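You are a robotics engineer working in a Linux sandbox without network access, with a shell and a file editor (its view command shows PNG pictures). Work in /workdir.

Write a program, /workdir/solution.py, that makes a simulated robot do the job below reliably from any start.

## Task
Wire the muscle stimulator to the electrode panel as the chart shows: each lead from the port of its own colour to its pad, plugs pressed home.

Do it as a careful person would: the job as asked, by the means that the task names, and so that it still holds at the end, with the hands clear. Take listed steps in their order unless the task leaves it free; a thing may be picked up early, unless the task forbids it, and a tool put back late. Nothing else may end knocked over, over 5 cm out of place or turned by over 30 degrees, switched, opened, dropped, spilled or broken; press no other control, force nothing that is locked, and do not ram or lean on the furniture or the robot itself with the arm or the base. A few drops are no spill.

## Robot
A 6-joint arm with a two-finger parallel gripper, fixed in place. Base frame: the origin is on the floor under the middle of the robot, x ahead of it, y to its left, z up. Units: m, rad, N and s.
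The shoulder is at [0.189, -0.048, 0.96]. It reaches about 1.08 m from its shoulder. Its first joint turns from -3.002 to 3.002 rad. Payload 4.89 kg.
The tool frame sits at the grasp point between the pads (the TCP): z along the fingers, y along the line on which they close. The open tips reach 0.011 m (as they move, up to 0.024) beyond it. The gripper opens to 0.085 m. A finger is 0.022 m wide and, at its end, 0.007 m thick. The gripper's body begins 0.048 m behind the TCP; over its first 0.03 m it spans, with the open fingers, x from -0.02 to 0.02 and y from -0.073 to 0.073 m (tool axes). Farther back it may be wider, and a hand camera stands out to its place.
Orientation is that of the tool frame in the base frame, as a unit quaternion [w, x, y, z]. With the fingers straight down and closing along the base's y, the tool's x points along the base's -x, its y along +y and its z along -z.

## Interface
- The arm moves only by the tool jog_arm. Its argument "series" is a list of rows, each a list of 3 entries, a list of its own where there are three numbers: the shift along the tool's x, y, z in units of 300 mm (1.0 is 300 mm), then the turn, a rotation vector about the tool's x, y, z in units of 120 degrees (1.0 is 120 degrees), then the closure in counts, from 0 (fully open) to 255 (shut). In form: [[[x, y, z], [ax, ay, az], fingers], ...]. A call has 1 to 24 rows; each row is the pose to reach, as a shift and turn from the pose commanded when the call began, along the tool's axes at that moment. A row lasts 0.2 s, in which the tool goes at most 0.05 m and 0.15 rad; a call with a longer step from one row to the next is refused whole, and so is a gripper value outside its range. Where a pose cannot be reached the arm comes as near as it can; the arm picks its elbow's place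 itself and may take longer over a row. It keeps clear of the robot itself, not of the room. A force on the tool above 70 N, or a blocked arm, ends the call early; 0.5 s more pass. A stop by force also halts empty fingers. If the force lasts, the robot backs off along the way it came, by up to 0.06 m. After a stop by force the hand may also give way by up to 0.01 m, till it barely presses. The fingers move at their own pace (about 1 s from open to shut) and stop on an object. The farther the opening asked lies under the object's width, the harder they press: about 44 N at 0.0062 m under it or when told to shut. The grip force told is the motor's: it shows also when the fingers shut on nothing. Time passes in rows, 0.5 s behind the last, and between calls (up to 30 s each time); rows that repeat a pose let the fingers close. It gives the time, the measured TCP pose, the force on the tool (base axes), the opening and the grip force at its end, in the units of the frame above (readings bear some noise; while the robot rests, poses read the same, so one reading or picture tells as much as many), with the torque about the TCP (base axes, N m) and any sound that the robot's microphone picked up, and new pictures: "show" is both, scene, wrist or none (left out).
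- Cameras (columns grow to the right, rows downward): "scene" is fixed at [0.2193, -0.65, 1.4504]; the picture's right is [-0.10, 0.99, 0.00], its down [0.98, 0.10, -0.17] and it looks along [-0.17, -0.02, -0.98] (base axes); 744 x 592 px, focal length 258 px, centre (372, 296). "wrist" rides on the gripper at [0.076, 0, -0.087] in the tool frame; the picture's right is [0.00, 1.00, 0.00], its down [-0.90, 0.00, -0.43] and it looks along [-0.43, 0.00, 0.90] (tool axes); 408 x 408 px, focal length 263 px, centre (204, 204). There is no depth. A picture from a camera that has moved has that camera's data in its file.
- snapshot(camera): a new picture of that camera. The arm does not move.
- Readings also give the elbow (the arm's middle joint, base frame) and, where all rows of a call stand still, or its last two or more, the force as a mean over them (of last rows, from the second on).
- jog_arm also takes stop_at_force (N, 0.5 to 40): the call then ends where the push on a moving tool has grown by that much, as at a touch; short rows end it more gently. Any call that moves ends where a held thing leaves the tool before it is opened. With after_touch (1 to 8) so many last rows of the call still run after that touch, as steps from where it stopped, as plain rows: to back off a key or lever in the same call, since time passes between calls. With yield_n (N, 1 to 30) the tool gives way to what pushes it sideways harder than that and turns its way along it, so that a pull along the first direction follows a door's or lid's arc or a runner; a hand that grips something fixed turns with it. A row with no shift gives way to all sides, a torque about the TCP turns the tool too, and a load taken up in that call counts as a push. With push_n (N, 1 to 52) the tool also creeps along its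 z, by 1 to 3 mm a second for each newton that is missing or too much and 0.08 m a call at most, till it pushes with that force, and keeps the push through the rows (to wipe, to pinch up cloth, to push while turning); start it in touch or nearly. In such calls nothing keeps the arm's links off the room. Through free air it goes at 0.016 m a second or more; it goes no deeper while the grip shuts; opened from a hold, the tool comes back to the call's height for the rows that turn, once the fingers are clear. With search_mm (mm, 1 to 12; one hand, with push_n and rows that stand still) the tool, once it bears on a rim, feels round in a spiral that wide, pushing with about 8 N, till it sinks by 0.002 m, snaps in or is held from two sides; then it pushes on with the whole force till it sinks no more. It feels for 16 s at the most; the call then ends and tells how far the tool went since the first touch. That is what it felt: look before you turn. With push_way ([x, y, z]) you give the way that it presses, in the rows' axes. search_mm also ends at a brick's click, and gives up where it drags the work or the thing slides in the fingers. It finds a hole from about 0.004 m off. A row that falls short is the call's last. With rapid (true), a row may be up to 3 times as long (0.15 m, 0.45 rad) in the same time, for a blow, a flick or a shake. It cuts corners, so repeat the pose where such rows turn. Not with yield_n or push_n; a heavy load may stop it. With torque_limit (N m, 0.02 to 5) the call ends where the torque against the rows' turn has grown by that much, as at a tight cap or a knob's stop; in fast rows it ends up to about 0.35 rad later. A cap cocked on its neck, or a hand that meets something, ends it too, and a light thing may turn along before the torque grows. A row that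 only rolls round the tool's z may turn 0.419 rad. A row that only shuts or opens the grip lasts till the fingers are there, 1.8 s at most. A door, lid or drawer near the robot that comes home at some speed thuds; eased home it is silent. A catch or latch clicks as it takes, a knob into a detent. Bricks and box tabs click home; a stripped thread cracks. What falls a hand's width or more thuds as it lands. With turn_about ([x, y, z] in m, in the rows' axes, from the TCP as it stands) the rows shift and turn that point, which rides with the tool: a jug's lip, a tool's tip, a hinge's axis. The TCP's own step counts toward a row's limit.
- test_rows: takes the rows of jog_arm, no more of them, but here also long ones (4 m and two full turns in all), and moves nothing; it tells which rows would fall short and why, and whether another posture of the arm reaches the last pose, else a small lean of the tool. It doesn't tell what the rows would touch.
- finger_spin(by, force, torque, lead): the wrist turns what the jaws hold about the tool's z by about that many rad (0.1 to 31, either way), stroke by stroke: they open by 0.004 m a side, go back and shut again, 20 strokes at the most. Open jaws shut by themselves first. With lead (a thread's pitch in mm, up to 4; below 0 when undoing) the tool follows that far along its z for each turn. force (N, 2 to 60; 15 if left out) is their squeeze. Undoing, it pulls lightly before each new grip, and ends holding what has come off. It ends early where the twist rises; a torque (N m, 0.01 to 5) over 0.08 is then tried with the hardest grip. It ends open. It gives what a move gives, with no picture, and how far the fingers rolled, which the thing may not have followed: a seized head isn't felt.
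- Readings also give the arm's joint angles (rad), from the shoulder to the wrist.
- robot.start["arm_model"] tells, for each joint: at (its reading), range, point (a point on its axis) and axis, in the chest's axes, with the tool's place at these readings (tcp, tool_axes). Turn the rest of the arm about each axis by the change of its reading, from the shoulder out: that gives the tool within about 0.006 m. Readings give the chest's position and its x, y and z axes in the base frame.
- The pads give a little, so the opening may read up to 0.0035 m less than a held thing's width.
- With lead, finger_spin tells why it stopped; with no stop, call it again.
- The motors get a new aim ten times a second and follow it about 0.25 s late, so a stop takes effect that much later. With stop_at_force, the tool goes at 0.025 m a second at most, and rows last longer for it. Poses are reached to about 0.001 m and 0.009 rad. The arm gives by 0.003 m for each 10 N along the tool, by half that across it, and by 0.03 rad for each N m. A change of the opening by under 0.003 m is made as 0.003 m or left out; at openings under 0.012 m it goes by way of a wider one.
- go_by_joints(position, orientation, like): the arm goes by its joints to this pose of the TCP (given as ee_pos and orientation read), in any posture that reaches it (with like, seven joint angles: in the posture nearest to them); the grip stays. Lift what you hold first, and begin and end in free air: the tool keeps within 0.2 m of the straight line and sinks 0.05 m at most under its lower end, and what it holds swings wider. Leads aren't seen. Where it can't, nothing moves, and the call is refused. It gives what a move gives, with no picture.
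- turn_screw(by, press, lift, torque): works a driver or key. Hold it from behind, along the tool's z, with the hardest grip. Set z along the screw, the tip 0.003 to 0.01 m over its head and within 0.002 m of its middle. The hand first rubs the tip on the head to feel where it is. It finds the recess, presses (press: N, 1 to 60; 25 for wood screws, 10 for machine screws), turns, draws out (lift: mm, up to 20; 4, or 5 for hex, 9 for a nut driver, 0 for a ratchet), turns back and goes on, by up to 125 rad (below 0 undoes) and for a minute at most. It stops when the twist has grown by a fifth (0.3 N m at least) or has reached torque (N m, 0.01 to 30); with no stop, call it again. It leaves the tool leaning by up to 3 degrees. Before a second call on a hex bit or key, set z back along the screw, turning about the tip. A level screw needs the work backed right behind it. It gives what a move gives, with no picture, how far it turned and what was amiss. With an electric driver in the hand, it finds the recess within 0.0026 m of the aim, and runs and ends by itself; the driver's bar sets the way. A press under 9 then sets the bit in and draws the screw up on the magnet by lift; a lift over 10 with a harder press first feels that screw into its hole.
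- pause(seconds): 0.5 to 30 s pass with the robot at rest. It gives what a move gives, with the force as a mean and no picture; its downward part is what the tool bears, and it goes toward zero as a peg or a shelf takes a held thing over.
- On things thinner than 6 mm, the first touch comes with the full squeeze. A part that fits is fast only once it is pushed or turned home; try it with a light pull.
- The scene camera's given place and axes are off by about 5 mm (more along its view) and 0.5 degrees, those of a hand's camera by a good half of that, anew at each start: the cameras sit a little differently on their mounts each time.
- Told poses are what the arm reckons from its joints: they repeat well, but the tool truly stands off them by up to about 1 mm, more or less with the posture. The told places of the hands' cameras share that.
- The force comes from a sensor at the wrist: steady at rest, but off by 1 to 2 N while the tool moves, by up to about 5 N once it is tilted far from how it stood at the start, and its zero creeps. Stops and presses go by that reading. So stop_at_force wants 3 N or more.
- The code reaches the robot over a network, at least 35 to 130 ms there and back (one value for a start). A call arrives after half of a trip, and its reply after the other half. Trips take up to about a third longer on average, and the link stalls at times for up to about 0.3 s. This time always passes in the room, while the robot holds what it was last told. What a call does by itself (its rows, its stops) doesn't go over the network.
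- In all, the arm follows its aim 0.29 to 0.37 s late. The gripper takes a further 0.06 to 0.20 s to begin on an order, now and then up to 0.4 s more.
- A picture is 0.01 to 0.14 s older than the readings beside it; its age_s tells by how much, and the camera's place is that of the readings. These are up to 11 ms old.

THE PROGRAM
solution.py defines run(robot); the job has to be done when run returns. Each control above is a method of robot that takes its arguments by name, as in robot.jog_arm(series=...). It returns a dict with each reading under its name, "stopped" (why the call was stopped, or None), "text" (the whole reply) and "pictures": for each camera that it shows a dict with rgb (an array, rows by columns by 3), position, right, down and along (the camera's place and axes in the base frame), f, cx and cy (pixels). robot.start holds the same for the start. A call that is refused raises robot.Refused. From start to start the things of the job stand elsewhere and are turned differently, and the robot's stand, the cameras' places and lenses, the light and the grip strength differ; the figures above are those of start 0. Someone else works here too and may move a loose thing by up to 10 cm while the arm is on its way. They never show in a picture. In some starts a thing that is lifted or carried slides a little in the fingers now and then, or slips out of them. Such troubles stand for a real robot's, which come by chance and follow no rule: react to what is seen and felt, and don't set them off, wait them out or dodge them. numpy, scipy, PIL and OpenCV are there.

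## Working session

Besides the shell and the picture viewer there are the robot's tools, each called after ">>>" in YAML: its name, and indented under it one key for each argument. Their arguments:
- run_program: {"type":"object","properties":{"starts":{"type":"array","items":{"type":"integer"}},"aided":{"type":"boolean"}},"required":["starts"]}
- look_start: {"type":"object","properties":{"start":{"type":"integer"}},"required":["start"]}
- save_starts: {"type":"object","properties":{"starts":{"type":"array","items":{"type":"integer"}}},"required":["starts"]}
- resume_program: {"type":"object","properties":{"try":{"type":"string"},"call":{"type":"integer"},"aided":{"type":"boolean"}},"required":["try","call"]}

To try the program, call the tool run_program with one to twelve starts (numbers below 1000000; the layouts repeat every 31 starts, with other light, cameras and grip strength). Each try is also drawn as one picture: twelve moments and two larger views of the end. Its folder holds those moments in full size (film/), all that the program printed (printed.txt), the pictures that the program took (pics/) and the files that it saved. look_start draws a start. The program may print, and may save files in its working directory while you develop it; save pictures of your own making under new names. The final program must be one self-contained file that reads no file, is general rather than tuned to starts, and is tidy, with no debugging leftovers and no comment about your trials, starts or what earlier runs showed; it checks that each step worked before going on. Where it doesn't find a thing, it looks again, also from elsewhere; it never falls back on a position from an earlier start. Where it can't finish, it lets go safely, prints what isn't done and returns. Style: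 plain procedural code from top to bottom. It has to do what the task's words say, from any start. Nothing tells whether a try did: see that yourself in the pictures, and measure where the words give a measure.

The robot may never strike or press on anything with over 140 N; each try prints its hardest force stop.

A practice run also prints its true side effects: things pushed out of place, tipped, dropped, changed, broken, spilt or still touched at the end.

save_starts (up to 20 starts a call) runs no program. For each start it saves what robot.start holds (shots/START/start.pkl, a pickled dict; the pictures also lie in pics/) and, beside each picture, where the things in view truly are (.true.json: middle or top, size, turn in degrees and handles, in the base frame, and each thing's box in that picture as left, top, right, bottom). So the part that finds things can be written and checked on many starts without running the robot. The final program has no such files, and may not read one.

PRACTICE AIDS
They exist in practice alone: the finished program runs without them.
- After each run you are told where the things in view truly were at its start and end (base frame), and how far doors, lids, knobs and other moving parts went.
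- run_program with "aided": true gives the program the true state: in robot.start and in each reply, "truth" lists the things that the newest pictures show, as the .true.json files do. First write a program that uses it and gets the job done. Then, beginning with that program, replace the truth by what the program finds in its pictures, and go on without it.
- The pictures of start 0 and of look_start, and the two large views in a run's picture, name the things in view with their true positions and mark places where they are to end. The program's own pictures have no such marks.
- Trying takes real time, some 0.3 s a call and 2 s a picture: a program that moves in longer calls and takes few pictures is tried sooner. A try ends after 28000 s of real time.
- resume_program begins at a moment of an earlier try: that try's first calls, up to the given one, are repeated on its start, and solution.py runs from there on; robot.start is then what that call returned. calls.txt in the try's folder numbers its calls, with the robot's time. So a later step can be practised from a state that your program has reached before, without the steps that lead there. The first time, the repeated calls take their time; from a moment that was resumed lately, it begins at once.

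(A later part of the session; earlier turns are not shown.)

```bash
cd /workdir && cat parts/c_plugs*
```

```text
# ---------------------------------------------------------------- plugs and leads in the pictures

def plug_axes(plug):
    """Columns: towards the pin, across, and the third way."""
    return Rotation.from_euler("ZYX", [plug.yaw, -plug.rise, plug.roll]).as_matrix()


def table_map(views, centre, half_x, half_y):
    """The loose colours on the table from above in millimetre cells, each from the nearest camera that sees it."""
    grid = plane_grid(np.r_[centre[:2], S.table + PLUG_HALF], S.front + np.pi / 2, half_x, half_y, 0.001)
    shares, nearest = np.zeros(grid.shape[:2] + (5,), np.float32), np.full(grid.shape[:2], np.inf)
    bare = np.zeros(grid.shape[:2], bool)
    for view in views:
        shades, seen = sample(view, tint(view), grid)
        distance = np.where(seen, np.linalg.norm(grid - camera(view)[0], axis=-1), np.inf)
        nearer = distance < nearest
        shares[nearer], bare[nearer] = colour_shares(shades[nearer]), np.linalg.norm(shades[nearer], axis=-1) < 0.2
        nearest = np.minimum(nearest, distance)
        for colour in range(5):
            fixed = np.zeros(view.rgb.shape[:2], np.uint8)
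            rims = [socket(0, colour) + circle(0.017)]
            rims += [socket(*where) + np.vstack([circle(0.011), circle(0.011) + 0.04 * UP])
                     for where in sockets_of(colour) if where in S.filled]
            for rim in rims:
                cv2.fillConvexPoly(fixed, cv2.convexHull(np.round(project(view, rim)).astype(np.int32)), 1)
            shares[nearer & (sample(view, fixed, grid)[0] > 0), colour] = 0
    return SimpleNamespace(grid=grid, shares=shares, bare=bare, views=views)


def cell_of(chart, points):
    """Row and column of points on a table map."""
    offset = (np.asarray(points) - chart.grid[0, 0]) / 0.001
    return np.stack([offset @ unit(chart.grid[1, 0] - chart.grid[0, 0]),
                     offset @ unit(chart.grid[0, 1] - chart.grid[0, 0])])


def spot_plugs(chart, colour):
    """Plug-shaped patches of a colour with a lead at one end, the likeliest first."""
    share = chart.shares[..., colour]
    blob = cv2.GaussianBlur(share, (0, 0), 4.5)
    peaks = (blob == cv2.dilate(blob, np.ones((25, 25)))) & (blob > 0.5) & (blob > cv2.blur(share, (45, 45)) + 0.25)
    share = cv2.GaussianBlur(share, (0, 0), 0.8)
    yaws = np.arange(0, 2 * np.pi, 0.1)
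    starts = np.array(list(itertools.product(np.arange(-8, 9, 2.0), (-1.5, 0.0, 1.5)))) @ [1, 1j]

    def under(peak, alongs, acrosses):
        offsets = np.add.outer(np.asarray(alongs), 1j * np.asarray(acrosses))
        spots = (starts[:, None, None] + offsets) * np.exp(1j * yaws)[:, None, None, None]
        return ndimage.map_coordinates(share, [peak[0] + spots.imag, peak[1] + spots.real], order=1)

    plugs = []
    for peak in np.argwhere(peaks):
        body = under(peak, range(-12, 13, 3), (-4.5, 0, 4.5)).mean((2, 3))
        sides = under(peak, range(-12, 13, 4), (-13, 13)).mean((2, 3))
        ahead = under(peak, (20, 23, 26), (-4, 0, 4)).mean((2, 3))
        shoulders = under(peak, (-21, -25), (-9, 9)).mean((2, 3))
        tail = under(peak, range(-34, -17, 4), (-3, -1.5, 0, 1.5, 3)).max(3).mean(2)
        scores = body - sides - 0.7 * ahead - 0.7 * shoulders + 0.4 * tail
        turn, start = np.unravel_index(scores.argmax(), scores.shape)
        yaw = yaws[turn] + bearing(chart.grid[0, 1] - chart.grid[0, 0])
        centre = chart.grid[tuple(peak)] + 0.001 * (starts[start].real * level(yaw)
                                                    + starts[start].imag * level(yaw + np.pi / 2))
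        if scores.max() > 0.7 and (centre - S.middle) @ level(S.front) > -0.11:
            plugs.append(SimpleNamespace(colour=colour, centre=centre, yaw=yaw, rise=0.0, roll=0.0,
                                         score=scores.max()))
    plugs.sort(key=lambda plug: -plug.score)
    return [plug for k, plug in enumerate(plugs)
            if all(np.linalg.norm(plug.centre - other.centre) > 0.02 for other in plugs[:k])]


def outline_patch(view, colour, centre, R, margin, past_fingers=True):
    """The pixels about a plug that can tell where its outline is, with their share of its colour."""
    ends = project(view, centre + np.outer([BODY_HALF + 0.002, -BODY_HALF - 0.003], R[:, 0]))
    scale = view.f / np.linalg.norm(centre - camera(view)[0])
    near = np.zeros(view.rgb.shape[:2], np.uint8)
    cv2.line(near, *[tuple(int(c) for c in end.round()) for end in ends], 1, int(2 * scale * (PLUG_HALF + margin)))
    rows, columns = np.nonzero(near * unhidden(view) if past_fingers else near)
    shares = colour_shares(tint(view)[rows, columns])
    own = shares[:, colour]
    usable = (shares.max(1) < 0.4) | (own > 0)
    full = max(0.5, np.percentile(own, 85)) if len(own) else 1.0
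    return view, np.c_[columns, rows][usable].astype(float), np.minimum(own[usable] / full, 1)


def outline_misses(patch, centre, R, swell):
    """How far the outline of a plug in this pose is from the colours of a patch, pixel by pixel."""
    view, pixels, share = patch
    corners = np.array(list(itertools.product((-1, 1), repeat=3))) * (np.array([BODY_HALF, PLUG_HALF, PLUG_HALF]) - 0.001)
    scale = view.f / ((centre - camera(view)[0]) @ camera(view)[1][:, 2])
    drawn = project(view, centre + corners @ R.T)
    hull = drawn[cv2.convexHull(drawn.astype(np.float32), returnPoints=False)[:, 0]]
    edges = np.roll(hull, -1, axis=0) - hull
    normals = np.c_[edges[:, 1], -edges[:, 0]] / np.linalg.norm(edges, axis=1, keepdims=True).clip(1e-6)
    body = (pixels @ normals.T - (hull * normals).sum(1)).max(1) - 0.001 * scale
    root, end = project(view, centre - np.outer([BODY_HALF, BODY_HALF + 0.025], R[:, 0]))
    part = np.clip((pixels - root) @ (end - root) / ((end - root) @ (end - root) + 1e-6), 0, 1)
    radius = np.interp(part, [0.0, 0.3, 0.5], [0.0036, 0.003, LEAD_RADIUS])
    collar = np.linalg.norm(pixels - root - part[:, None] * (end - root), axis=1) - radius * scale
    return 0.5 - 0.5 * np.tanh((np.minimum(body, collar) - swell) / 1.3) - share


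def fit_plug(plug, views):
    """The pose of a loose plug that fits its outlines in the views; its misfit is near 0 if all agree."""
    def build(x):
        height = floor + PLUG_HALF + BODY_HALF * abs(np.sin(x[4])) + x[2]
        return SimpleNamespace(colour=plug.colour, centre=np.r_[x[:2], height], yaw=x[3], rise=x[4], roll=x[5])

    def misses(x):
        posed = build(x)
        lying = [x[2] / 0.004, x[4] / 0.15, x[5] / 0.2, (x[6] - 0.5) / 0.5]
        return np.concatenate([outline_misses(patch, posed.centre, plug_axes(posed), x[6]) for patch in patches]
                              + [0.4 * np.array(lying)])

    floor = ground(plug.centre)
    x = np.r_[plug.centre[:2], max(plug.centre[2] - floor - PLUG_HALF, 0.001), plug.yaw, plug.rise, plug.roll, 0.5]
    for margin in (0.009, 0.005):
        patches = [outline_patch(view, plug.colour, build(x).centre, plug_axes(build(x)), margin) for view in views]
        patches = [patch for patch in patches if len(patch[2]) > 60]
        fit = optimize.least_squares(misses, x, x_scale=[0.001] * 3 + [0.1] * 3 + [0.5], loss="soft_l1", f_scale=0.3,
                                     bounds=([-np.inf, -np.inf, 0] + [-np.inf] * 3 + [-1], [np.inf] * 6 + [2]), max_nfev=25)
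        x = fit.x
    fitted = build(x)
    fitted.rise *= fitted.rise ** 2 / (fitted.rise ** 2 + 0.17 ** 2)
    fitted.misfit = np.sqrt(np.mean(fit.fun[:-4] ** 2)) if patches else 1.0
    return fitted


def measure_plug(plug, views):
    """A spotted plug's pose in space: first its height along the nearest camera's ray, then the full fit."""
    def body(centre):
        return centre + plane_grid(np.zeros(3), plug.yaw, 0.012, 0.004, 0.004)

    views = sorted((view for view in views if sample(view, tint(view), body(plug.centre))[1].all()),
                   key=lambda view: np.linalg.norm(camera(view)[0] - plug.centre))[:3]
    if not views:
        return None
    places = [on_plane(views[0], project(views[0], plug.centre), S.table + PLUG_HALF + lift)
              for lift in np.arange(0, 0.07, 0.004)]
    covered = [sum(colour_shares(sample(view, tint(view), body(place))[0])[..., plug.colour].mean() for view in views)
               - 2 * (place[2] - S.table) for place in places]
    plug.centre = places[int(np.argmax(covered))]
    return fit_plug(plug, views)


def slide_along(patch, centre, R):
    """How far along its axis a plug stands from where it is believed to be, and the misfit there."""
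    slides = np.arange(-0.012, 0.0121, 0.0005)
    misses = [np.mean(outline_misses(patch, centre + slide * R[:, 0], R, 0.3) ** 2) for slide in slides]
    return slides[np.argmin(misses)], np.sqrt(min(misses))


def follow_lead(chart, plug):
    """Points along the lead that leaves a plug, each with the bearing back towards the plug."""
    share = cv2.GaussianBlur(chart.shares[..., plug.colour], (0, 0), 1.2)
    point, way, spots = plug.centre - (BODY_HALF + COLLAR_LENGTH) * level(plug.yaw), plug.yaw, []
    view = min(chart.views, key=lambda view: np.linalg.norm(camera(view)[0] - point))
    for _ in range(12):
        ways = way + np.linspace(-0.5, 0.5, 21)
        steps = point - np.multiply.outer([0.006, 0.012], [level(way) for way in ways])
        found = ndimage.map_coordinates(share, cell_of(chart, steps), order=1).mean(0)
        if found.max() < 0.25:
            break
        way, point = ways[found.argmax()], steps[1, found.argmax()]
        spots.append((on_plane(view, project(view, np.r_[point[:2], chart.grid[0, 0, 2]]), S.table + LEAD_RADIUS), way))
    return spots


def covered_length(chart, ends):
    """For how many millimetres the lead between two plugs is hidden under other loose leads."""
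    colour = ends[0].colour
    loose = [other for other in range(5) if other != colour and len(free_sockets(other)) == 2]
    own, foreign = chart.shares[..., colour], chart.shares[..., loose].sum(-1)
    cost = np.where(foreign > 0.4, 1.0, np.where(own > 0.35, 0.0, 0.3)) + 1e-4
    cost[(chart.shares.sum(-1) > 0.4) & (foreign + own < 0.4)] = 0.01
    usable = cv2.dilate((chart.shares.sum(-1) > 0.3).astype(np.uint8), np.ones((5, 5))) > 0
    index = np.cumsum(usable).reshape(usable.shape) - 1
    links = [(index[a][both], index[b][both], (cost[a][both] + cost[b][both]) / 2)
             for a, b in ((np.s_[1:], np.s_[:-1]), (np.s_[:, 1:], np.s_[:, :-1])) for both in [usable[a] & usable[b]]]
    first, second, weights = (np.concatenate(column) for column in zip(*links))
    graph = sparse.csr_matrix((weights, (first, second)), shape=(usable.sum(),) * 2)
    cells = cell_of(chart, [plug.centre + 0.01 * level(plug.yaw) for plug in ends]).round().astype(int)
    source, target = index[tuple(np.clip(cells, 0, np.array(usable.shape)[:, None] - 1))]
    return min(dijkstra(graph, directed=False, indices=source)[target], 20.0)
```

```bash
cd /workdir && cat parts/d_room*
```

```text
# ---------------------------------------------------------------- keeping clear

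def between(start, end, count):
    return np.linspace(np.asarray(start, float), np.asarray(end, float), count)


def hand_balls(gap):
    """Balls (x, y, z, radius) in the tool's frame that cover the hand; the fingers' have no radius."""
    key = round(gap, 3)
    if key not in S.hands:
        points = []
        for block in hand_blocks(key):
            for face in np.split(block, 2):
                points += [between(a, b, int(np.linalg.norm(a - b) / 0.006) + 2)[1:]
                           for a, b in zip(face, np.roll(face, 1, axis=0))]
            points.append(sum(np.split(block, 2)) / 2)
        points = np.vstack(points)
        S.hands[key] = np.vstack([np.c_[points, np.zeros(len(points))],
                                  between([0, 0, -0.115, 0.04], [0, 0, -0.27, 0.044], 7),
                                  between([0.045, 0, -0.117, 0.008], [0.081, 0, -0.098, 0.019], 3),
                                  between([-0.042, 0, -0.096, 0.02], [-0.042, 0, -0.11, 0.02], 2)])
    return S.hands[key]


def body_balls(pose, gap):
    """Balls that cover the hand, the wrist and the forearm; None out of reach."""
    arm = arm_posture(pose)
    if arm is None:
        return None
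    hand = hand_balls(gap)
    links = np.vstack([between(arm.wrist, arm.knuckle, 4), between(arm.knuckle, arm.knuckle - 0.15 * arm.side, 5),
                       between(arm.knuckle - 0.127 * arm.side, arm.elbow, 10)])
    return np.vstack([np.c_[pose[:3] + hand[:, :3] @ axes(pose).T, hand[:, 3]], np.c_[links, np.full(len(links), 0.05)]])


def block_distance(points, centre, R, half):
    outside = abs((points - centre) @ R) - half
    return np.linalg.norm(np.maximum(outside, 0), axis=-1) + np.minimum(outside.max(-1), 0)


def box_distance(points):
    return np.min([block_distance(points, box.top - box.kind.height * UP, Rotation.from_rotvec(box.yaw * UP).as_matrix(),
                                  [*box.kind.half, box.kind.height]) for box in S.boxes], axis=0)


def ground(point):
    """The height of what a thing at this point would lie on."""
    tops = [box.top[2] for box in S.boxes if point[2] > box.top[2] - 0.01
            and (abs([(point - box.top) @ level(box.yaw + turn) for turn in (0, np.pi / 2)] / np.array(box.kind.half)) < 1).all()]
    return max(tops, default=S.table)


def hard_room(balls, plugs=()):
    """The least distance from the balls to the boxes, the charts behind them, and plugs; the table counts too."""
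    points, radii = balls[:, :3], balls[:, 3]
    height = points[:, 2] - S.table
    corners = np.vstack([box_points(box, np.multiply(box.kind.half, [[1, 1], [-1, 1], [1, -1], [-1, -1]]))
                         for box in S.boxes])
    charts = points @ level(S.front) - (corners @ level(S.front)).min() + 0.45 * height + 0.025
    distances = [box_distance(points), np.maximum(charts, height - 0.33), np.where(radii > 0, height - 0.005, height + 0.01)]
    distances += [block_distance(points, socket(*where) + 0.02 * UP, np.eye(3), [0.008, 0.008, 0.02]) for where in S.filled]
    for plug in plugs:
        R = plug_axes(plug)
        distances += [block_distance(points, plug.centre, R, [BODY_HALF, PLUG_HALF, PLUG_HALF]),
                      block_distance(points, plug.centre - 0.004 * R[:, 0], R, [BODY_HALF + 0.014, 0.003, 0.003])]
    return (np.min(distances, axis=0) - radii).min()


def arches():
    """Points about where the leads that are plugged in stand in the air."""
    points = []
    for colour in range(len(S.pads)):
        ends = [socket(*where) + 0.038 * UP for where in sockets_of(colour) if where in S.filled]
        if len(ends) == 2:
            height = np.sqrt(max(0.2 * LEAD_LENGTH ** 2 - np.sum((ends[1] - ends[0]) ** 2) / 4, 0.002))
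            turn = np.linspace(0, np.pi, 30)[:, None]
            points.append(ends[0] + (ends[1] - ends[0]) * (1 - np.cos(turn)) / 2 + height * np.sin(turn) * UP)
        elif ends:
            points.append(between(ends[0], ends[0] + 0.08 * UP, 6))
    return np.vstack(points) if points else np.zeros((0, 3))


def brushing(balls):
    """How much the balls crowd the standing leads."""
    points = arches()
    room = (spatial.distance.cdist(points, balls[:, :3]) - balls[:, 3]).min(1)
    return np.square(np.clip(1 - room / 0.035, 0, 2)).sum()


def hazard(poses, gap, hold=None):
    """The price of a way: for brushing leads, straining the held one, and nearing hard things."""
    prices = []
    for pose in poses:
        balls = body_balls(pose, gap)
        if balls is None:
            return np.inf
        strain = 0.0
        if hold:
            pin, body, collar = (pose[:3] + axes(pose) @ held_point(hold, along) for along in (0.022, 0.006, -0.024))
            balls = np.vstack([balls, np.r_[pin, 0.002], np.r_[body, 0.009]])
            if hold.anchor:
                strain = np.linalg.norm(collar - socket(*hold.anchor) - 0.038 * UP) - (LEAD_LENGTH - 0.07)
        prices.append(brushing(balls) + 20000 * max(0.0, 0.003 - hard_room(balls)) + 300 * max(0.0, strain))
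    return max(prices) + 0.1 * sum(prices) + 0.01 * len(poses)


def best_way(start, end, gap, hold=None):
    """The stops of the least hazardous of a few ways, with its price."""
    best = np.inf, [end]
    for rise, out in ((0, 0), (0.04, 0), (0.02, 0.06), (0.1, 0), (0.06, 0.12), (0.2, 0), (0.16, 0.12)):
        height = max(min(start[2], end[2]) + rise, min(max(start[2], end[2]), S.table + 0.14 + rise))
        stops = [shifted(pose, max(0.0, height - pose[2]) * UP + out * level(S.front)) for pose in (start, end)]
        stops = stops + [end] if rise else [end]
        price = hazard(route(start, *stops), gap, hold)
        best = min(best, (price, stops), key=lambda way: way[0])
        if best[0] < 1.0:
            break
    return best


def travel(end):
    """Go to a pose with the hand empty; False if there is no way or the arm was stopped."""
    price, stops = best_way(here(), end, S.reading["finger_gap"])
    if price > 1: log("travel", round(price, 1), len(stops))
    return price < 200 and move(*stops)


def look(target, distance, heading, slant=0.0):
    """A picture of the target from about there, or None."""
    for more, turn in itertools.product((0.0, 0.15, 0.3, 0.45), (0.0, 0.3, -0.3)):
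        pose = viewpoint(target, distance, heading + turn, slant + more)
        if hazard([pose], S.reading["finger_gap"]) < 3 and travel(pose):
            return snapshot()
    return None
```

```bash
cd /workdir && cat parts/e_work*
```

```text
# ---------------------------------------------------------------- taking a plug

def within_reach(plug):
    """Whether a plug lies as near to its lead's other end, if that is plugged in, as the lead allows."""
    return all(np.linalg.norm(plug.centre - socket(*where)) < LEAD_LENGTH + 0.04
               for where in sockets_of(plug.colour) if where in S.filled)


def follow_box(view, k):
    """Take over a box's new place if the picture shows that it has been moved; True if so."""
    box = S.boxes[k]
    seen = locate_box(view, box, 0.13, 0.6)
    log("box", k, seen and (round(seen.score, 2), seen.top - box.top, round(wrap(seen.yaw - box.yaw), 3), list(seen.holes)))
    if seen and (np.linalg.norm(seen.top - box.top) > 0.004 or abs(wrap(seen.yaw - box.yaw)) > 0.05):
        log("BOX MOVED")
        S.boxes[k] = seen
    return S.boxes[k] is seen


def overview():
    """A picture of the whole bench, with the boxes' places brought up to date."""
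    set_grip(OPEN)
    for _ in range(3):
        view = look(bench(0.0, 0.1), 0.52, S.front)
        if view:
            for k in (0, 1):
                if follow_box(view, k):
                    near = look(S.boxes[k].top, 0.3, S.front)
                    S.boxes[k] = near and locate_box(near, S.boxes[k], 0.02, 0.12) or S.boxes[k]
            return view
        rise_clear()
    raise GiveUp("the arm cannot get over the bench")


def loose_plugs(views):
    """A map of the table, with the loose plugs that the views show."""
    chart = table_map([view for view in views if view], bench(0.0, 0.16), 0.52, 0.27)
    chart.plugs = []
    for colour in (colour for colour in range(5) if free_sockets(colour)):
        plugs = [measure_plug(plug, chart.views) for plug in spot_plugs(chart, colour)[:4]]
        for plug in plugs:
            log("plug", plug and (colour, plug.centre, round(plug.yaw, 2), round(plug.rise, 2), round(plug.roll, 2), round(plug.misfit, 2)))
        plugs = [plug for plug in plugs if plug and plug.misfit < 0.25 and within_reach(plug)]
        chart.plugs += sorted(plugs, key=lambda plug: plug.misfit)[:len(free_sockets(colour))]
    return chart


def survey():
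    """Look for the loose plugs from nearby, and from more places if a lead shows none."""
    views = [overview()]
    begun = [colour for colour in range(5) if len(free_sockets(colour)) == 1]
    wanted = begun or [colour for colour in range(5) if free_sockets(colour)]
    chart = table_map(views, bench(0.0, 0.16), 0.52, 0.27)
    spotted = [plug.centre for colour in wanted for plug in spot_plugs(chart, colour)[:len(free_sockets(colour))]
               if within_reach(plug)]
    aheads = [(centre - S.middle) @ level(S.front) for centre in spotted] or [0.18]
    targets = [bench(right, np.clip((min(aheads) + max(aheads)) / 2, 0.15, 0.3)) for right in (0.2, 0.0, -0.2)]
    views += [look(target, 0.33, S.front) for target in (spotted[:1] if begun and spotted else targets)]
    chart = loose_plugs(views)
    if set(wanted) - {plug.colour for plug in chart.plugs}:
        log("LOOK AGAIN")
        views += [look(bench(right, ahead), 0.33, S.front)
                  for right, ahead in ((-0.36, 0.2), (-0.27, 0.0), (-0.09, 0.0), (0.09, 0.0), (0.27, 0.0), (0.36, 0.2), (0.0, 0.25))]
        chart = loose_plugs(views)
    return chart


def held_point(hold, along):
    """A point on the held plug's axis, in the tool's frame."""
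    return hold.middle + along * np.array([np.sin(hold.angle), 0.0, np.cos(hold.angle)])


def corner_pose(corner, heading, lean):
    """The pose whose fingertips have their lowest corner at a point."""
    pose = np.array([0.0, 0.0, 0.0, heading, lean])
    return shifted(pose, corner - axes(pose) @ [-PAD_HALF_WIDTH * np.sign(lean), 0.0, PAD_TIP])


def grasp_pose(plug, grasp):
    """The pose whose fingertips take the plug's body, clear of its front face and of what it lies on."""
    facing = np.sign(np.cos(grasp.skew))
    along = facing * (BODY_HALF - 0.004 - 2 * PAD_HALF_WIDTH * np.cos(grasp.lean))
    corner = plug.centre + along * plug_axes(plug)[:, 0] + (grasp.lift - PLUG_HALF) * UP
    corner[2] = max(corner[2], ground(corner) + grasp.lift)
    return corner_pose(corner, plug.yaw + grasp.skew, max(0.01, grasp.lean + facing * np.clip(plug.rise, -0.3, 0.15)))


def foreign_gap(chart, colour, point, yaw):
    """How near other loose leads pass by the side of a point on this one."""
    others = [other for other in range(5) if other != colour and len(free_sockets(other)) == 2]
    row, column = cell_of(chart, point).round().astype(int)
    near = np.s_[max(row - 40, 0):max(row + 40, 0), max(column - 40, 0):max(column + 40, 0)]
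    cells = chart.grid[near][chart.shares[near][..., others].sum(-1) > 0.5] - point
    return abs(cells[abs(cells @ level(yaw)) < 0.012] @ level(yaw + np.pi / 2)).min(initial=1.0)


def room_at(pose, gap, plugs):
    """The hand's room at a grasp and how it crowds the standing leads; None if the arm cannot come down on it."""
    balls = body_balls(pose, gap)
    if balls is None or any(arm_posture(pose + [0, 0, 0.08, turn, 0]) is None for turn in (-0.03, 0.03)):
        return None
    room = hard_room(balls, [plug for plug in plugs if np.linalg.norm(plug.centre - pose[:3]) < 0.15])
    return 1500 * max(0.0, 0.004 - room) + 0.3 * brushing(balls) if room > 0.0008 else None


def plan_grasp(chart, plug, leans=(0.785, 0.7, 0.61), skews=(0.0, 0.1, -0.1, 0.18, -0.18)):
    """The best way to take a plug with the hand leaning back; None if the fingers find no room."""
    others = [other for other in chart.plugs
              if other.colour != plug.colour or np.linalg.norm(other.centre - plug.centre) > 0.008]
    beside = foreign_gap(chart, plug.colour, plug.centre - 0.005 * level(plug.yaw), plug.yaw)
    grasps = []
    for lean, gap, skew in itertools.product(leans, (0.027, 0.021), skews):
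        crowded, askew = beside < gap / 2 + 0.009, abs(np.sin(skew))
        grasp = SimpleNamespace(lean=lean, gap=gap + 0.03 * askew, skew=skew, lift=0.0052 if crowded else 0.0022)
        price = room_at(grasp_pose(plug, grasp), grasp.gap, others)
        if price is not None and room_at(grasp_pose(plug, grasp), 2 * PLUG_HALF, others) is not None:
            grasp.price = price + 8 * abs(leans[0] - lean) + 100 * (0.027 - gap) + 15 * askew + 1.5 * crowded
            grasps.append(grasp)
    return min(grasps, key=lambda grasp: grasp.price, default=None)


def sight_again(plug, view):
    """The plug as a new picture shows it, or None if it no longer lies there."""
    near = table_map([view], on_plane(view, project(view, plug.centre), S.table + PLUG_HALF), 0.05, 0.05)
    for spotted in spot_plugs(near, plug.colour):
        centre = on_plane(view, project(view, spotted.centre), plug.centre[2])
        if np.linalg.norm(centre - plug.centre) < 0.012 and abs(wrap(spotted.yaw - plug.yaw)) < 0.4:
            return SimpleNamespace(colour=plug.colour, centre=centre, yaw=spotted.yaw, rise=plug.rise, roll=plug.roll)
    return None


def holding():
    return abs(S.reading["finger_gap"] - 2 * PLUG_HALF) < 0.0013


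def rise_clear():
    move(shifted(here(), 0.08 * UP))


def make_hold(colour, centre, way):
    """How a plug with this middle and this way of its pin sits in the fingers as they stand."""
    place, R = tool()
    anchors = [where for where in sockets_of(colour) if where in S.filled]
    return SimpleNamespace(colour=colour, middle=(centre - place) @ R * [1, 0, 1], taken_at=here(),
                           angle=np.arctan2(way @ R[:, 0], way @ R[:, 2]), anchor=anchors[0] if anchors else None)


def take(chart, plug, grasp):
    """Take a plug off the table; how it sits in the fingers, or None."""
    set_grip(grip_for(grasp.gap))
    if not travel(shifted(grasp_pose(plug, grasp), 0.08 * UP)):
        return None
    views = sorted(chart.views, key=lambda view: np.linalg.norm(camera(view)[0] - plug.centre))[:1]
    for start, end in ((0.045, 0.018), (0.017, 0.0)):
        view = snapshot()
        seen = sight_again(plug, view)
        if seen is None:
            log("PLUG HAS GONE")
            rise_clear()
            return None
        views = [view] + (views if np.linalg.norm(seen.centre - plug.centre) < 0.004 else [])
        plug = fit_plug(seen, views)
        log("refit", plug.centre, round(plug.yaw, 3), round(plug.rise, 2), round(plug.roll, 2), round(plug.misfit, 2), len(views))
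        pose = grasp_pose(plug, grasp)
        if arm_posture(pose) is None or not move(shifted(pose, start * UP)):
            rise_clear()
            return None
        move(shifted(pose, end * UP), stop_at_force=6)
        if here()[2] > pose[2] + end + 0.003:
            log("BLOCKED", here() - unwound(pose), S.reading["force"], S.reading["stopped"])
            rise_clear()
            return None
    set_grip(SHUT)
    log("gap", S.reading["finger_gap"], S.reading["grip_force"], S.reading["force"])
    if not holding():
        set_grip(grip_for(grasp.gap))
        rise_clear()
        return None
    hold = make_hold(plug.colour, plug.centre, plug_axes(plug)[:, 0])
    log("seat", hold.middle, round(hold.angle, 3))
    move(shifted(here(), 0.06 * UP), step=0.025)
    return hold if holding() else None


def set_down(pose, hold=None):
    """Carry what the fingers hold to a pose on the table, and leave it there."""
    if S.reading["finger_gap"] > 0.001:
        stops = best_way(here(), shifted(pose, 0.04 * UP), 2 * PLUG_HALF, hold)[1]
        if move(*stops, shifted(pose, 0.02 * UP), step=0.025):
            move(shifted(pose, 0.002 * UP), stop_at_force=4)
    set_grip(grip_for(0.024))
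    rise_clear()


# ---------------------------------------------------------------- freeing a plug that is hemmed in

def pinch_lead(chart, plug):
    """Pinch a plug's lead where the fingers find room and lift it a little; the pose of the pinch, or None."""
    options = []
    for count, (point, way) in enumerate(follow_lead(chart, plug)):
        crowding = 600 * max(0.0, 0.02 - foreign_gap(chart, plug.colour, point, way))
        for skew, flip, lean in itertools.product((0.0, 0.4, -0.4), (0.0, np.pi), (0.0, 0.3, 0.6)):
            pose = corner_pose(np.r_[point[:2], S.table + 0.001], way + skew + flip, lean)
            price = room_at(pose, 0.022, chart.plugs)
            if price is not None:
                options.append((price + crowding + 0.5 * abs(count - 1) + 5 * abs(skew) + 3 * lean, pose))
    if not options:
        return None
    price, pose = min(options, key=lambda option: option[0])
    log("pinch", round(price, 1), pose)
    set_grip(grip_for(0.02))
    if not travel(shifted(pose, 0.08 * UP)) or sight_again(plug, snapshot()) is None:
        return None
    move(shifted(pose, 0.05 * UP))
    move(shifted(pose, -0.004 * UP), stop_at_force=4)
    if here()[2] < pose[2] + 0.003:
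        move(shifted(here(), 0.0012 * UP))
        set_grip(SHUT)
        log("pinched", here() - unwound(pose), S.reading["finger_gap"])
        if 0.0005 < S.reading["finger_gap"] < 0.0065:
            pose = here()
            move(shifted(pose, 0.02 * UP))
            return pose
    set_grip(grip_for(0.02))
    rise_clear()
    return None


def better_place(chart, plug, pose):
    """The pose in which the hand, holding on as at the given pose, lays the plug in the open; None if none."""
    rest = SimpleNamespace(grid=chart.grid, shares=chart.shares, plugs=[p for p in chart.plugs if p is not plug])
    clutter = cv2.blur((~chart.bare & (chart.shares[..., plug.colour] < 0.1)).astype(np.float32), (45, 45))
    along_bench = wrap(2 * (S.front + np.pi / 2 - plug.yaw)) / 2
    anchors = [socket(*where) for where in sockets_of(plug.colour) if where in S.filled]
    places = []
    for right, ahead, turn in itertools.product(np.arange(-0.06, 0.061, 0.03), np.arange(-0.04, 0.25, 0.02),
                                                (0.0, along_bench / 2, along_bench)):
        centre = np.r_[(plug.centre + bench(right, ahead) - S.middle)[:2], S.table + PLUG_HALF]
        moved = np.linalg.norm(centre - plug.centre)
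        if moved > 0.025 and all(np.linalg.norm(centre - anchor) < LEAD_LENGTH - 0.08 for anchor in anchors):
            price = 30 * ndimage.map_coordinates(clutter, cell_of(chart, [centre]), order=0, cval=1.0)[0]
            price += 200 * max(0.0, 0.06 - box_distance(centre)) + 30 * moved + abs(turn)
            places.append((price, centre, turn))
    options = []
    for price, centre, turn in sorted(places, key=lambda place: place[0])[:25]:
        laid = SimpleNamespace(colour=plug.colour, centre=centre, yaw=plug.yaw + turn, rise=0.0, roll=0.0)
        grasp = plan_grasp(rest, laid, skews=(0.0,))
        end = np.r_[centre + Rotation.from_rotvec(turn * UP).apply(pose[:3] - plug.centre), pose[3] + turn, pose[4]]
        end[2] = max(end[2], pose[2] - plug.centre[2] + centre[2], corner_pose(S.middle, 0.0, pose[4])[2])
        room = room_at(end, 0.024, rest.plugs)
        if grasp and room is not None and abs(unwound(end)[3] - unwound(pose)[3]) < 2:
            options.append((price + grasp.price + room, end))
    return min(options, key=lambda option: option[0])[1] if options else None


def shift_plug(chart, plug):
    """Move a plug that the leaning hand cannot get at to where it can; by its body, or else by its lead."""
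    grasp = plan_grasp(chart, plug, (0.01, 0.35, 0.7), (0.0, 0.2, -0.2, np.pi, np.pi + 0.2, np.pi - 0.2))
    log("shift", grasp)
    hold = None
    if grasp and grasp.price < 9 and S.tries[plug.colour] % 3 != 2:
        hold = take(chart, plug, grasp)
        pose = hold.taken_at if hold else None
    else:
        pose = pinch_lead(chart, plug)
    if pose is not None:
        place = better_place(chart, plug, pose)
        log("place", place is not None and place - pose)
        set_down(pose if place is None else place, hold)


# ---------------------------------------------------------------- plugging in

def pin_pose(hold, point, heading):
    """The pose that holds the plug upright with its pin's tip at a point."""
    pose = np.array([0.0, 0.0, 0.0, heading, -hold.angle])
    return shifted(pose, point - axes(pose) @ held_point(hold, BODY_HALF + PIN_LENGTH))


def overhanging(where, colour):
    """Points, seen from straight above, at which other leads hang about a socket."""
    wired = [other for other in range(5) if other != colour and len(free_sockets(other)) < 2]
    view = look(socket(*where), 0.3, S.front) if wired else None
    if view is None:
        return np.zeros((0, 3))
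    grid = plane_grid(socket(*where) + 0.035 * UP, 0.0, 0.12, 0.12, 0.001)
    shades, seen = sample(view, tint(view), grid)
    return grid[seen & (colour_shares(shades)[..., wired].sum(-1) > 0.5)]


def clear_run_up(cables, hole, heading):
    """How far before a socket the plug must come down, so as to push hanging leads aside and not trap them."""
    ahead, aside = (cables - hole) @ level(heading), (cables - hole) @ level(heading + np.pi / 2)
    for run_up in np.arange(0.0, 0.12, 0.005):
        if (np.maximum(abs(ahead - run_up - 0.002), abs(aside)) < 0.013 + 0.08 * run_up).sum() < 4:
            break
    return run_up


def plan_approach(hold, where, cables):
    """The side from which to come to a socket, the run-up, and the stops on the way to above its beginning."""
    hole = socket(*where)
    options = []
    for turn in np.arange(-1.4, 1.41, 0.2):
        heading = S.front + turn
        run_up = clear_run_up(cables, hole, heading)
        above = pin_pose(hold, hole + 0.006 * UP, heading)
        hover = shifted(above, run_up * level(heading) + 0.04 * UP)
        price = hazard([hover, *line(shifted(above, run_up * level(heading)), above, 0.012)], 0.022, hold)
        price += 0.5 * hazard([shifted(hover, out * level(heading)) for out in (0.04, 0.08)], 0.022)
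        options.append((price + 3 * abs(turn) + 40 * run_up, heading, run_up, hover))
    ways = []
    for price, heading, run_up, hover in sorted(options, key=lambda option: option[0])[:3]:
        for out in (0.17, 0.11, 0.05):
            stage = shifted(hover, max(0.0, out - run_up) * level(heading) + 0.01 * UP)
            first, stops = best_way(here(), stage, 2 * PLUG_HALF, hold)
            last = hazard(line(stage, hover), 2 * PLUG_HALF, hold)
            ways.append((2 * price + first + last - (0 if hold.anchor else 40 * out), heading, run_up, stops + [hover]))
    return min(ways, key=lambda way: way[0])


def press(force):
    """Push straight down with a force; True if a plug is heard to snap."""
    reply = jog([[[0, 0, 0], [0, 0, 0], S.grip]] * 4, push_n=force, push_way=list(tool()[1].T @ -UP))
    return any(row.startswith("heard") and ("snap" in row or "click" in row) for row in reply["text"].splitlines())


def draw_up(by):
    move(shifted(here(), by * UP), step=0.02)


def standing_out(hold, hole):
    """How far the held plug is from home, by the place of the fingers."""
    place, R = tool()
    return (place + R @ hold.middle - hole)[2] - BODY_HALF


def aim(view, hold, where):
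    """From above a socket, see where it is and whether the plug has slid in the fingers."""
    place, R = tool()
    posed = place + R @ hold.middle, R @ Rotation.from_rotvec([0, hold.angle - np.pi / 2, 0]).as_matrix()
    slide, misfit = slide_along(outline_patch(view, hold.colour, *posed, 0.012, past_fingers=False), *posed)
    hold.middle = held_point(hold, slide - 0.0007 if abs(slide - 0.0007) > 0.0012 else 0.0)
    pixel = find_holes(view, S.boxes[where[0]]).get(where[1])
    hole = socket(*where) if pixel is None else on_plane(view, pixel, socket(*where)[2])
    log("hover", pixel is not None and hole - socket(*where), "slide", round(slide, 4), round(misfit, 2), hold.middle)
    if not -0.003 < slide < 0.008 or misfit > 0.26:
        return None
    return hole if np.linalg.norm(hole - socket(*where)) > 0.0025 else socket(*where)


def come_in(hold, hole, heading, run_up):
    """Bring the pin in low over the run-up, to just above the hole."""
    above = pin_pose(hold, hole + 0.003 * UP, heading)
    if not move(shifted(above, run_up * level(heading) + 0.002 * UP), step=0.02):
        return False
    if run_up:
        move(above, stop_at_force=10)
        log("swept", here() - unwound(above), S.reading["force"], S.reading["stopped"])
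    return (here() - above)[:3] @ level(heading) < 0.004


def probe(hold, hole, heading):
    """Try the pin on and about the hole with light, straight pushes; True once it sinks in."""
    flats = []
    for ahead, aside in ((0, 0), (3, 0), (-3, 0), (6, 0), (-6, 0), (0, 2.5), (0, -2.5), (9, 0), (-9, 0), (0, 0)):
        flat = np.median(flats) if flats else PIN_LENGTH - 0.0006
        spot = hole + 0.001 * (ahead * level(heading) + aside * level(heading + np.pi / 2))
        above = pin_pose(hold, spot + (flat - PIN_LENGTH + 0.003) * UP, heading)
        if not move(above, above, step=0.02) or not holding():
            return False
        press(min(14.0, 0.5 * S.reading["grip_force"]))
        out = standing_out(hold, hole)
        log("probe", ahead, aside, round(out, 4), S.reading["force"])
        if out < flat - 0.0019:
            return holding() and out > -0.004
        flats.append(out)
        draw_up(0.009)
    return False


def held_sideways():
    """Whether the socket keeps the plug from following a slight sideways move, as it does once the pin is well in."""
    start = here()[:3]
    jog([[[0, 0.003 / 0.3, 0], [0, 0, 0], S.grip]] * 2)
    followed = np.linalg.norm(here()[:3] - start)
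    log("sideways", round(followed, 4), S.reading["force"])
    jog([[[0, -0.003 / 0.3, 0], [0, 0, 0], S.grip]] * 2)
    return followed < 0.002


def press_shoulders(hole, heading, lean):
    """Press a standing plug down with the fingertips on its top, braced on its collar; how far it then stands out."""
    top = corner_pose(hole + 2 * BODY_HALF * UP, heading, lean)
    move(shifted(top, 0.009 * UP), step=0.02)
    set_grip(grip_for(0.0095))
    move(shifted(top, -0.007 * UP), stop_at_force=5)
    log("touch", round(here()[2] - top[2], 4), S.reading["finger_gap"])
    if here()[2] > top[2] - 0.004:
        set_grip(SHUT)
        log("collar", S.reading["finger_gap"], S.reading["force"])
        snapped = press(32)
        log("loaded", round(here()[2] - top[2], 4), snapped, S.reading["force"], S.reading["finger_gap"])
        press(4)
    out = here()[2] - top[2]
    log("home", round(out, 4), S.reading["force"], S.reading["finger_gap"])
    set_grip(grip_for(0.022))
    return out


def comb(hole, heading, lean, way):
    """Draw the open fingertips past a standing plug's foot, to take out a lead that is caught under it."""
    start = corner_pose(hole - way * 0.011 * level(heading), heading, lean)
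    move(shifted(start, 0.012 * UP), step=0.02)
    move(shifted(start, -0.003 * UP), stop_at_force=4)
    felt = here()[2] - start[2]
    log("COMB", way, round(felt, 4), S.reading["force"])
    start[2] += min(felt, 0.003) + 0.0013
    move(start, shifted(start, way * 0.027 * level(heading)), stop_at_force=12)
    return felt


def back_off(heading):
    pose = here()
    move(shifted(pose, 0.004 * UP), shifted(pose, 0.03 * level(heading) + 0.01 * UP),
         shifted(pose, 0.1 * level(heading) + 0.02 * UP), step=0.025)


def press_home(hole, heading):
    """Let go of a plug that stands in its socket and press it home; how far it stands out in the end."""
    side, lean = level(heading + np.pi / 2), here()[4]
    hole = hole + (here()[:3] - hole) @ side * side
    set_grip(grip_for(0.022))
    out = press_shoulders(hole, heading, lean)
    for way in (-1, 1, -1, 1):
        if out < HOME_WITHIN:
            break
        felt = comb(hole, heading, lean, way)
        out = press_shoulders(hole, heading, lean) - (felt if abs(felt) < 0.002 else 0.0)
    return out


def pull_out(hold, hole, heading):
    """Take hold of the standing plug that is between the open fingers, and draw it out; True if it is held."""
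    hold.middle, hold.angle = np.array([-0.004, 0.0, 0.0245]), np.pi / 4
    move(pin_pose(hold, hole - (PIN_LENGTH - 0.002) * UP, heading), stop_at_force=8)
    set_grip(SHUT)
    draw_up(0.025)
    log("PULLED OUT", S.reading["finger_gap"], S.reading["force"])
    return holding()


def plug_in(hold, where, cables):
    """Carry the held plug to its socket and press it home; True if it sits there."""
    for _ in range(2):
        price, heading, run_up, stops = plan_approach(hold, where, cables)
        log("approach", round(price, 1), "turn", round(wrap(heading - S.front), 2), "run-up", round(run_up, 3), len(stops))
        if price > 400 or not move(*stops, step=0.025) or not holding():
            log("CARRY STOPPED", S.reading["stopped"], S.reading["finger_gap"])
            return False
        view = snapshot()
        if find_holes(view, S.boxes[where[0]]) or not follow_box(view, where[0]):
            break
    hole = aim(view, hold, where)
    if hole is None:
        return False
    if come_in(hold, hole, heading, run_up) and probe(hold, hole, heading):
        snapped = press(26)
        log("pushed", round(standing_out(hold, hole), 4), snapped, S.reading["force"], S.reading["finger_gap"])
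        press(2)
        if snapped or held_sideways():
            out = press_home(hole, heading)
            if out < HOME_WITHIN:
                back_off(heading)
                if out > -0.004:
                    S.filled[where] = heading
                return where in S.filled
            pull_out(hold, hole, heading)
    draw_up(0.022)
    move(shifted(here(), 0.025 * UP + 0.03 * level(heading)), step=0.02)
    return False


def start_afresh(colour):
    """Unplug a lead whose other end cannot be got at, lift all of it clear, and lay it out before the boxes."""
    where = next(where for where in sockets_of(colour) if where in S.filled)
    hole, heading = socket(*where), S.filled[where]
    hold = SimpleNamespace(colour=colour, anchor=None)
    beside = corner_pose(hole + 0.012 * UP, heading, -np.pi / 4)
    set_grip(grip_for(0.03))
    if not travel(shifted(beside, 0.09 * level(heading) + 0.04 * UP)):
        return
    move(shifted(beside, 0.02 * level(heading) + 0.005 * UP), step=0.02)
    if not pull_out(hold, hole, heading):
        set_grip(grip_for(0.025))
        back_off(heading)
        return
    del S.filled[where]
    side = 2 * where[0] - 1
    laid = corner_pose(bench(0.2 * side, 0.18, 0.003), S.front + side * np.pi / 2, np.pi / 4)
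    hanging = shifted(laid, bench(-0.35 * side, 0.0, LEAD_LENGTH) - S.middle)
    lifted = np.r_[here()[:2] + 0.08 * level(S.front)[:2], hanging[2], heading, 0.0]
    move(shifted(here(), 0.1 * UP), lifted, hanging, shifted(laid, 0.04 * UP), step=0.02)
    log("AFRESH", S.reading["stopped"], S.reading["finger_gap"])
    set_down(laid, hold)


def check_plugs():
    """Look at the plugs from the front, and strike off those that no longer stand in their sockets."""
    overview()
    for k, box in enumerate(S.boxes):
        view = look(box.top, 0.3, S.front, 0.7)
        holes = find_holes(view, box) if view else {}
        for colour in range(5):
            where = sockets_of(colour)[k]
            if view and where in S.filled:
                centre = socket(*where) + BODY_HALF * UP
                upright = Rotation.from_euler("ZY", [S.filled[where], np.pi / 2]).as_matrix()
                _, pixels, share = outline_patch(view, colour, centre, upright, 0.008)
                off_disc = np.linalg.norm(on_plane(view, pixels, box.top[2]) - socket(*where), axis=1) > 0.017 * (k == 0)
                slide, misfit = slide_along((view, pixels[off_disc], share[off_disc]), centre, upright)
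                log("check", where, round(slide, 4), round(misfit, 2), where[1] in holes)
                if misfit > 0.45 or misfit > 0.28 and where[1] in holes:
                    log("STRUCK", where)
                    del S.filled[where]


# ---------------------------------------------------------------- the job

def choose(chart):
    """The next plug, its socket and its grasp: a lead once begun, else one that lies on top, back pads first."""
    options = []
    for colour in range(5):
        sockets = free_sockets(colour)
        plugs = [plug for plug in chart.plugs if plug.colour == colour]
        if not sockets or not plugs or S.tries[colour] > MOST_TRIES:
            continue
        port, pad = (socket(*where) for where in sockets_of(colour))
        end = S.tries[colour] // 4 % len(plugs)
        plug = sorted(plugs, key=lambda plug: plug.centre @ (pad - port))[end]
        price = 120 * (pad - S.boxes[1].top) @ level(S.front) - 2 * colour + 2 * max(0, S.tries[colour] - 1)
        if len(sockets) == 1:
            price -= 100
        else:
            hidden = covered_length(chart, plugs) if len(plugs) == 2 else 1.5
            log("lead", colour, "hidden", round(hidden, 2))
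            price += 15 * np.clip(hidden - 0.7, 0, 2.5) + 0.1 * hidden
        grasp = plan_grasp(chart, plug)
        log("option", colour, round(price, 1), grasp)
        options.append((price + (min(grasp.price, 3) if grasp else 3), plug, sockets[end], grasp))
    return min(options, key=lambda option: option[0])[1:] if options else None


def work_on(chart, plug, where, grasp):
    """Plug a plug in, or move it to where that can be done; True if it is home."""
    log("CHOICE", plug.colour, where, grasp and (grasp.lean, round(grasp.gap, 3), grasp.skew, grasp.lift, round(grasp.price, 1)))
    if grasp is None or grasp.price > 7 or S.tries[plug.colour] % 4 == 3:
        shift_plug(chart, plug)
        return False
    cables = overhanging(where, plug.colour)
    hold = take(chart, plug, grasp)
    if hold and plug_in(hold, where, cables):
        return True
    log("FAILED")
    if hold and S.grip == SHUT:
        set_down(hold.taken_at, hold)
    return False


def wire():
    """Plug in one plug after the other, until a last look finds them all in place or nothing more helps."""
    for _ in range(60):
        if len(S.filled) == 10:
            check_plugs()
        if len(S.filled) == 10:
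            return
        chart = survey()
        stuck = [colour for colour in range(5) if len(free_sockets(colour)) == 1 and S.tries[colour] <= MOST_TRIES
                 and (S.tries[colour] % 5 == 4 or all(plug.colour != colour for plug in chart.plugs))]
        if stuck:
            S.tries[stuck[0]] += 1
            start_afresh(stuck[0])
            continue
        choice = choose(chart)
        if choice is None:
            log("NO CHOICE")
            return
        colour = choice[0].colour
        S.tries[colour] = 0 if work_on(chart, *choice) else S.tries[colour] + 1


def let_go():
    """Lower whatever the fingers hold till it touches, release it, and lift the hand away."""
    if S.grip == SHUT and S.reading["finger_gap"] > 0.001:
        move(np.r_[here()[:2], S.table + 0.02, here()[3:]], stop_at_force=4)
    set_grip(grip_for(0.03))
    rise_clear()
```

```bash
cd /workdir && cat parts/z_run* && cat devwrap.py build.sh res.py lg.sh tr.py sh.py off.py
```

```text
def run(robot):
    S.robot, S.reading, S.grip, S.mount = robot, robot.start, OPEN, np.zeros(6)
    S.joint_range = np.delete(np.array(robot.start["arm_model"]["range"], float), 2, axis=0)
    S.hands, S.filled, S.pads, S.tries = {}, {}, [], [0] * 5
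    try:
        find_bench()
        S.pads = read_chart()
        print("chart:", ", ".join(f"port {port + 1} to pad {PAD_NAMES[pad]}" for port, pad in enumerate(S.pads)))
        wire()
    except (GiveUp, robot.Refused) as reason:
        print("stopped:", reason)
        let_go()
    if not S.pads:
        print("not done: no lead is wired")
    for colour, pad in enumerate(S.pads):
        if free_sockets(colour):
            print(f"not done: the lead from port {colour + 1} to pad {PAD_NAMES[pad]}")
    log("FILLED", len(S.filled))
import sys, os, pickle, time, shutil, traceback, importlib.util
import numpy as np
class Proxy:
    def __init__(s, robot):
        s._r = robot; s.start = robot.start; s.Refused = robot.Refused; s.calls = [('start', {}, s._slim(robot.start))]
    def _slim(s, r):
        r = dict(r); r['text'] = r.get('text', '').split('truth:')[0]; return r
    def __getattr__(s, name):
        def call(**k):
            r = getattr(s._r, name)(**k); s.calls.append((name, k, s._slim(r))); return r
        return call
def run(robot):
    shutil.copy('/workdir/src.py', 'src_used.py')
    spec = importlib.util.spec_from_file_location('src', 'src_used.py'); src = importlib.util.module_from_spec(spec); spec.loader.exec_module(src)
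    p = Proxy(robot); t0 = time.time(); out = open('log.txt', 'w')
    np.set_printoptions(suppress=True, precision=4, linewidth=200)
    def log(*a): print("[%d]" % (len(p.calls) - 1), " ".join(str(x) for x in a).replace("np.float64", "").replace("array", ""), file=out, flush=True)
    src.log = log; src.print = lambda *a: (log('PRINT', *a), print(*a) if not str(a[0]).startswith('chart') else 0)
    states = {}; survey = src.survey
    def saved_survey(*a, **k):
        states[len(p.calls) - 1] = pickle.dumps({k: v for k, v in vars(src.S).items() if k not in ('robot', 'reading')})
        return survey(*a, **k)
    src.survey = saved_survey
    def restore(run, call):
        st = pickle.load(open(f'/workdir/runs/{run}/states.pkl', 'rb')); vars(src.S).update(pickle.loads(st[max(k for k in st if k <= call)]))
        src.S.robot = p; src.S.reading = robot.start
        for b, kind in zip(src.S.boxes, (src.STIMULATOR, src.PANEL)): b.kind = kind
    src.restore = restore
    try:
        if os.path.exists('/workdir/exp_on.py'):
            src.robot = p; exec(open('/workdir/exp_on.py').read(), vars(src))
        else:
            src.run(p)
    except Exception:
        log(traceback.format_exc()); print(traceback.format_exc()[-400:])
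    finally:
        log('real time', round(time.time() - t0), 'cpu', round(time.process_time())); pickle.dump(p.calls, open('calls.pkl', 'wb')); pickle.dump(states, open('states.pkl', 'wb'))
#!/bin/bash
cd /workdir; cat parts/*.py > src.py; cp devwrap.py solution.py; python3 -c "import ast;ast.parse(open('src.py').read())"
import sys,glob,pickle,re,numpy as np
for d in sorted(glob.glob('/workdir/runs/%s_*'%sys.argv[1]),key=lambda d:int(d.split('start')[-1])):
    L=open(d+'/log.txt').read().splitlines(); T='\n'.join(L)
    home=[float(x)*1000 for x in re.findall(r'\] home (\S+)',T)]; g=re.findall(r'\] gap \S+ (\S+)',T)
    print(d.split('/')[-1], L[-1], '| grip',g[:1],'| run-ups',[x for x in re.findall(r'run-up (\S+)',T) if float(x)],'| extra probes',len(re.findall(r'probe (?!0 0)',T)),'| home %.1f..%.1f'%(min(home),max(home)) if home else '')
    out=[]
    for l in L:
        m=re.search(r'(FAILED|STOPPED|GONE|BLOCKED|AFRESH|MOVED|NO CHOICE|shift|pinch |COMB|PULLED|LOOK AGAIN|sideways|STRUCK|SLID|FILLED [0-9]$|travel [0-9][0-9])',l)
        if m: out.append(l.split(']')[0][1:]+':'+m.group(1))
        if re.search(r'Error|PRINT (?!chart)',l): out.append(l[:150])
        m=re.search(r'check \S+ \S+ (\S+) (\S+)',l)
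        if m and (abs(float(m.group(1)))>0.0046 or float(m.group(2))>0.27): out.append(l)
    if out: print('    ',' '.join(out))
    calls=pickle.load(open(d+'/calls.pkl','rb'))
    ev=[(i,(r.get('stopped') or '')[:70]) for i,(n,k,r) in enumerate(calls) if r.get('stopped') and 'as much as was asked' not in r['stopped']]
    ev+=[(i,l) for i,(n,k,r) in enumerate(calls) for l in r.get('text','').splitlines() if l.startswith('heard') and l!='heard: snap']
    if ev: print('    ',ev)
#!/bin/bash
# usage: lg.sh run  (short log)
grep -v -e '] plug ' -e '] option' -e '] lead ' -e '] box [01] ' -e '] refit' -e '] seat' -e '] touch' -e '] scan' /workdir/runs/$1/log.txt | cut -c1-${2:-150}
from off import *
import sys
run,a,b,col=sys.argv[1],int(sys.argv[2]),int(sys.argv[3]),sys.argv[4]
calls,V=load(run)
for i in range(a,b+1):
    n,k,r=calls[i]
    if 'ee_pos' in r: S.reading=r
    elif i>a: pass
    place,R=tool(); ts=[t for t in r.get('truth',[]) if col+' plug' in t['name']]
    t=min(ts,key=lambda t:np.linalg.norm(np.array(t['centre'])-place)) if ts else None
    print(i,n[:4],{x:(y if x!='series' else len(y)) for x,y in k.items() if x not in('push_way','camera')},here().round(3),'F',r.get('force'),'gap',r.get('finger_gap'),t and (t['centre'],t.get('tilt'),((np.array(t['centre'])-place)@R*1000).round(0)),[l for l in r['text'].splitlines() if l.startswith('heard')],(r.get('stopped') or '')[:50])
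from off import *
import sys
calls,V=load(sys.argv[1]); cols=int(sys.argv[2]); sc=float(sys.argv[3])
ims=[]
for a in sys.argv[4:]:
    i=min(V,key=lambda k:abs(k-int(a))); im=np.clip(255*(V[i].rgb/255)**0.7,0,255).astype(np.uint8).copy(); cv2.putText(im,str(i),(4,14),0,.5,(255,255,255),1); ims.append(im)
show(ims,cols,sc)
import pickle, numpy as np, importlib, cv2, glob
from PIL import Image
from types import SimpleNamespace
import src
from src import *
np.set_printoptions(suppress=True, precision=4, linewidth=200)
src.log=lambda *a: print('  ',*a)
def load(run):
    calls=pickle.load(open(f'/workdir/runs/{run}/calls.pkl','rb'))
    S.joint_range = np.delete(np.array(calls[0][2]["arm_model"]["range"], float), 2, axis=0)
    S.mount=np.zeros(6); views={}
    class R:
        def snapshot(s,camera): return s.r
    S.robot=R()
    for i,(n,k,r) in enumerate(calls):
        if 'ee_pos' in r: S.reading=r
        if n=='snapshot' and 'wrist' in r['pictures']:
            S.robot.r=r; v=snapshot(); v.truth=r.get('truth'); v.i=i; views[i]=v
    return calls,views
def show(ims,cols=4,scale=1,out='v/a.png'):
    ims=[np.clip(i if i.ndim==3 else np.dstack([i]*3),0,255).astype(np.uint8) for i in ims]
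    ims=[cv2.resize(i,None,fx=scale,fy=scale,interpolation=cv2.INTER_CUBIC if scale>1 else cv2.INTER_AREA) for i in ims]
    h=max(i.shape[0] for i in ims);w=max(i.shape[1] for i in ims);rows=-(-len(ims)//cols)
    o=np.zeros((rows*h,min(cols,len(ims))*w,3),np.uint8)
    for k,i in enumerate(ims): o[k//cols*h:k//cols*h+i.shape[0],k%cols*w:k%cols*w+i.shape[1]]=i
    Image.fromarray(o).save('/workdir/'+out)
```

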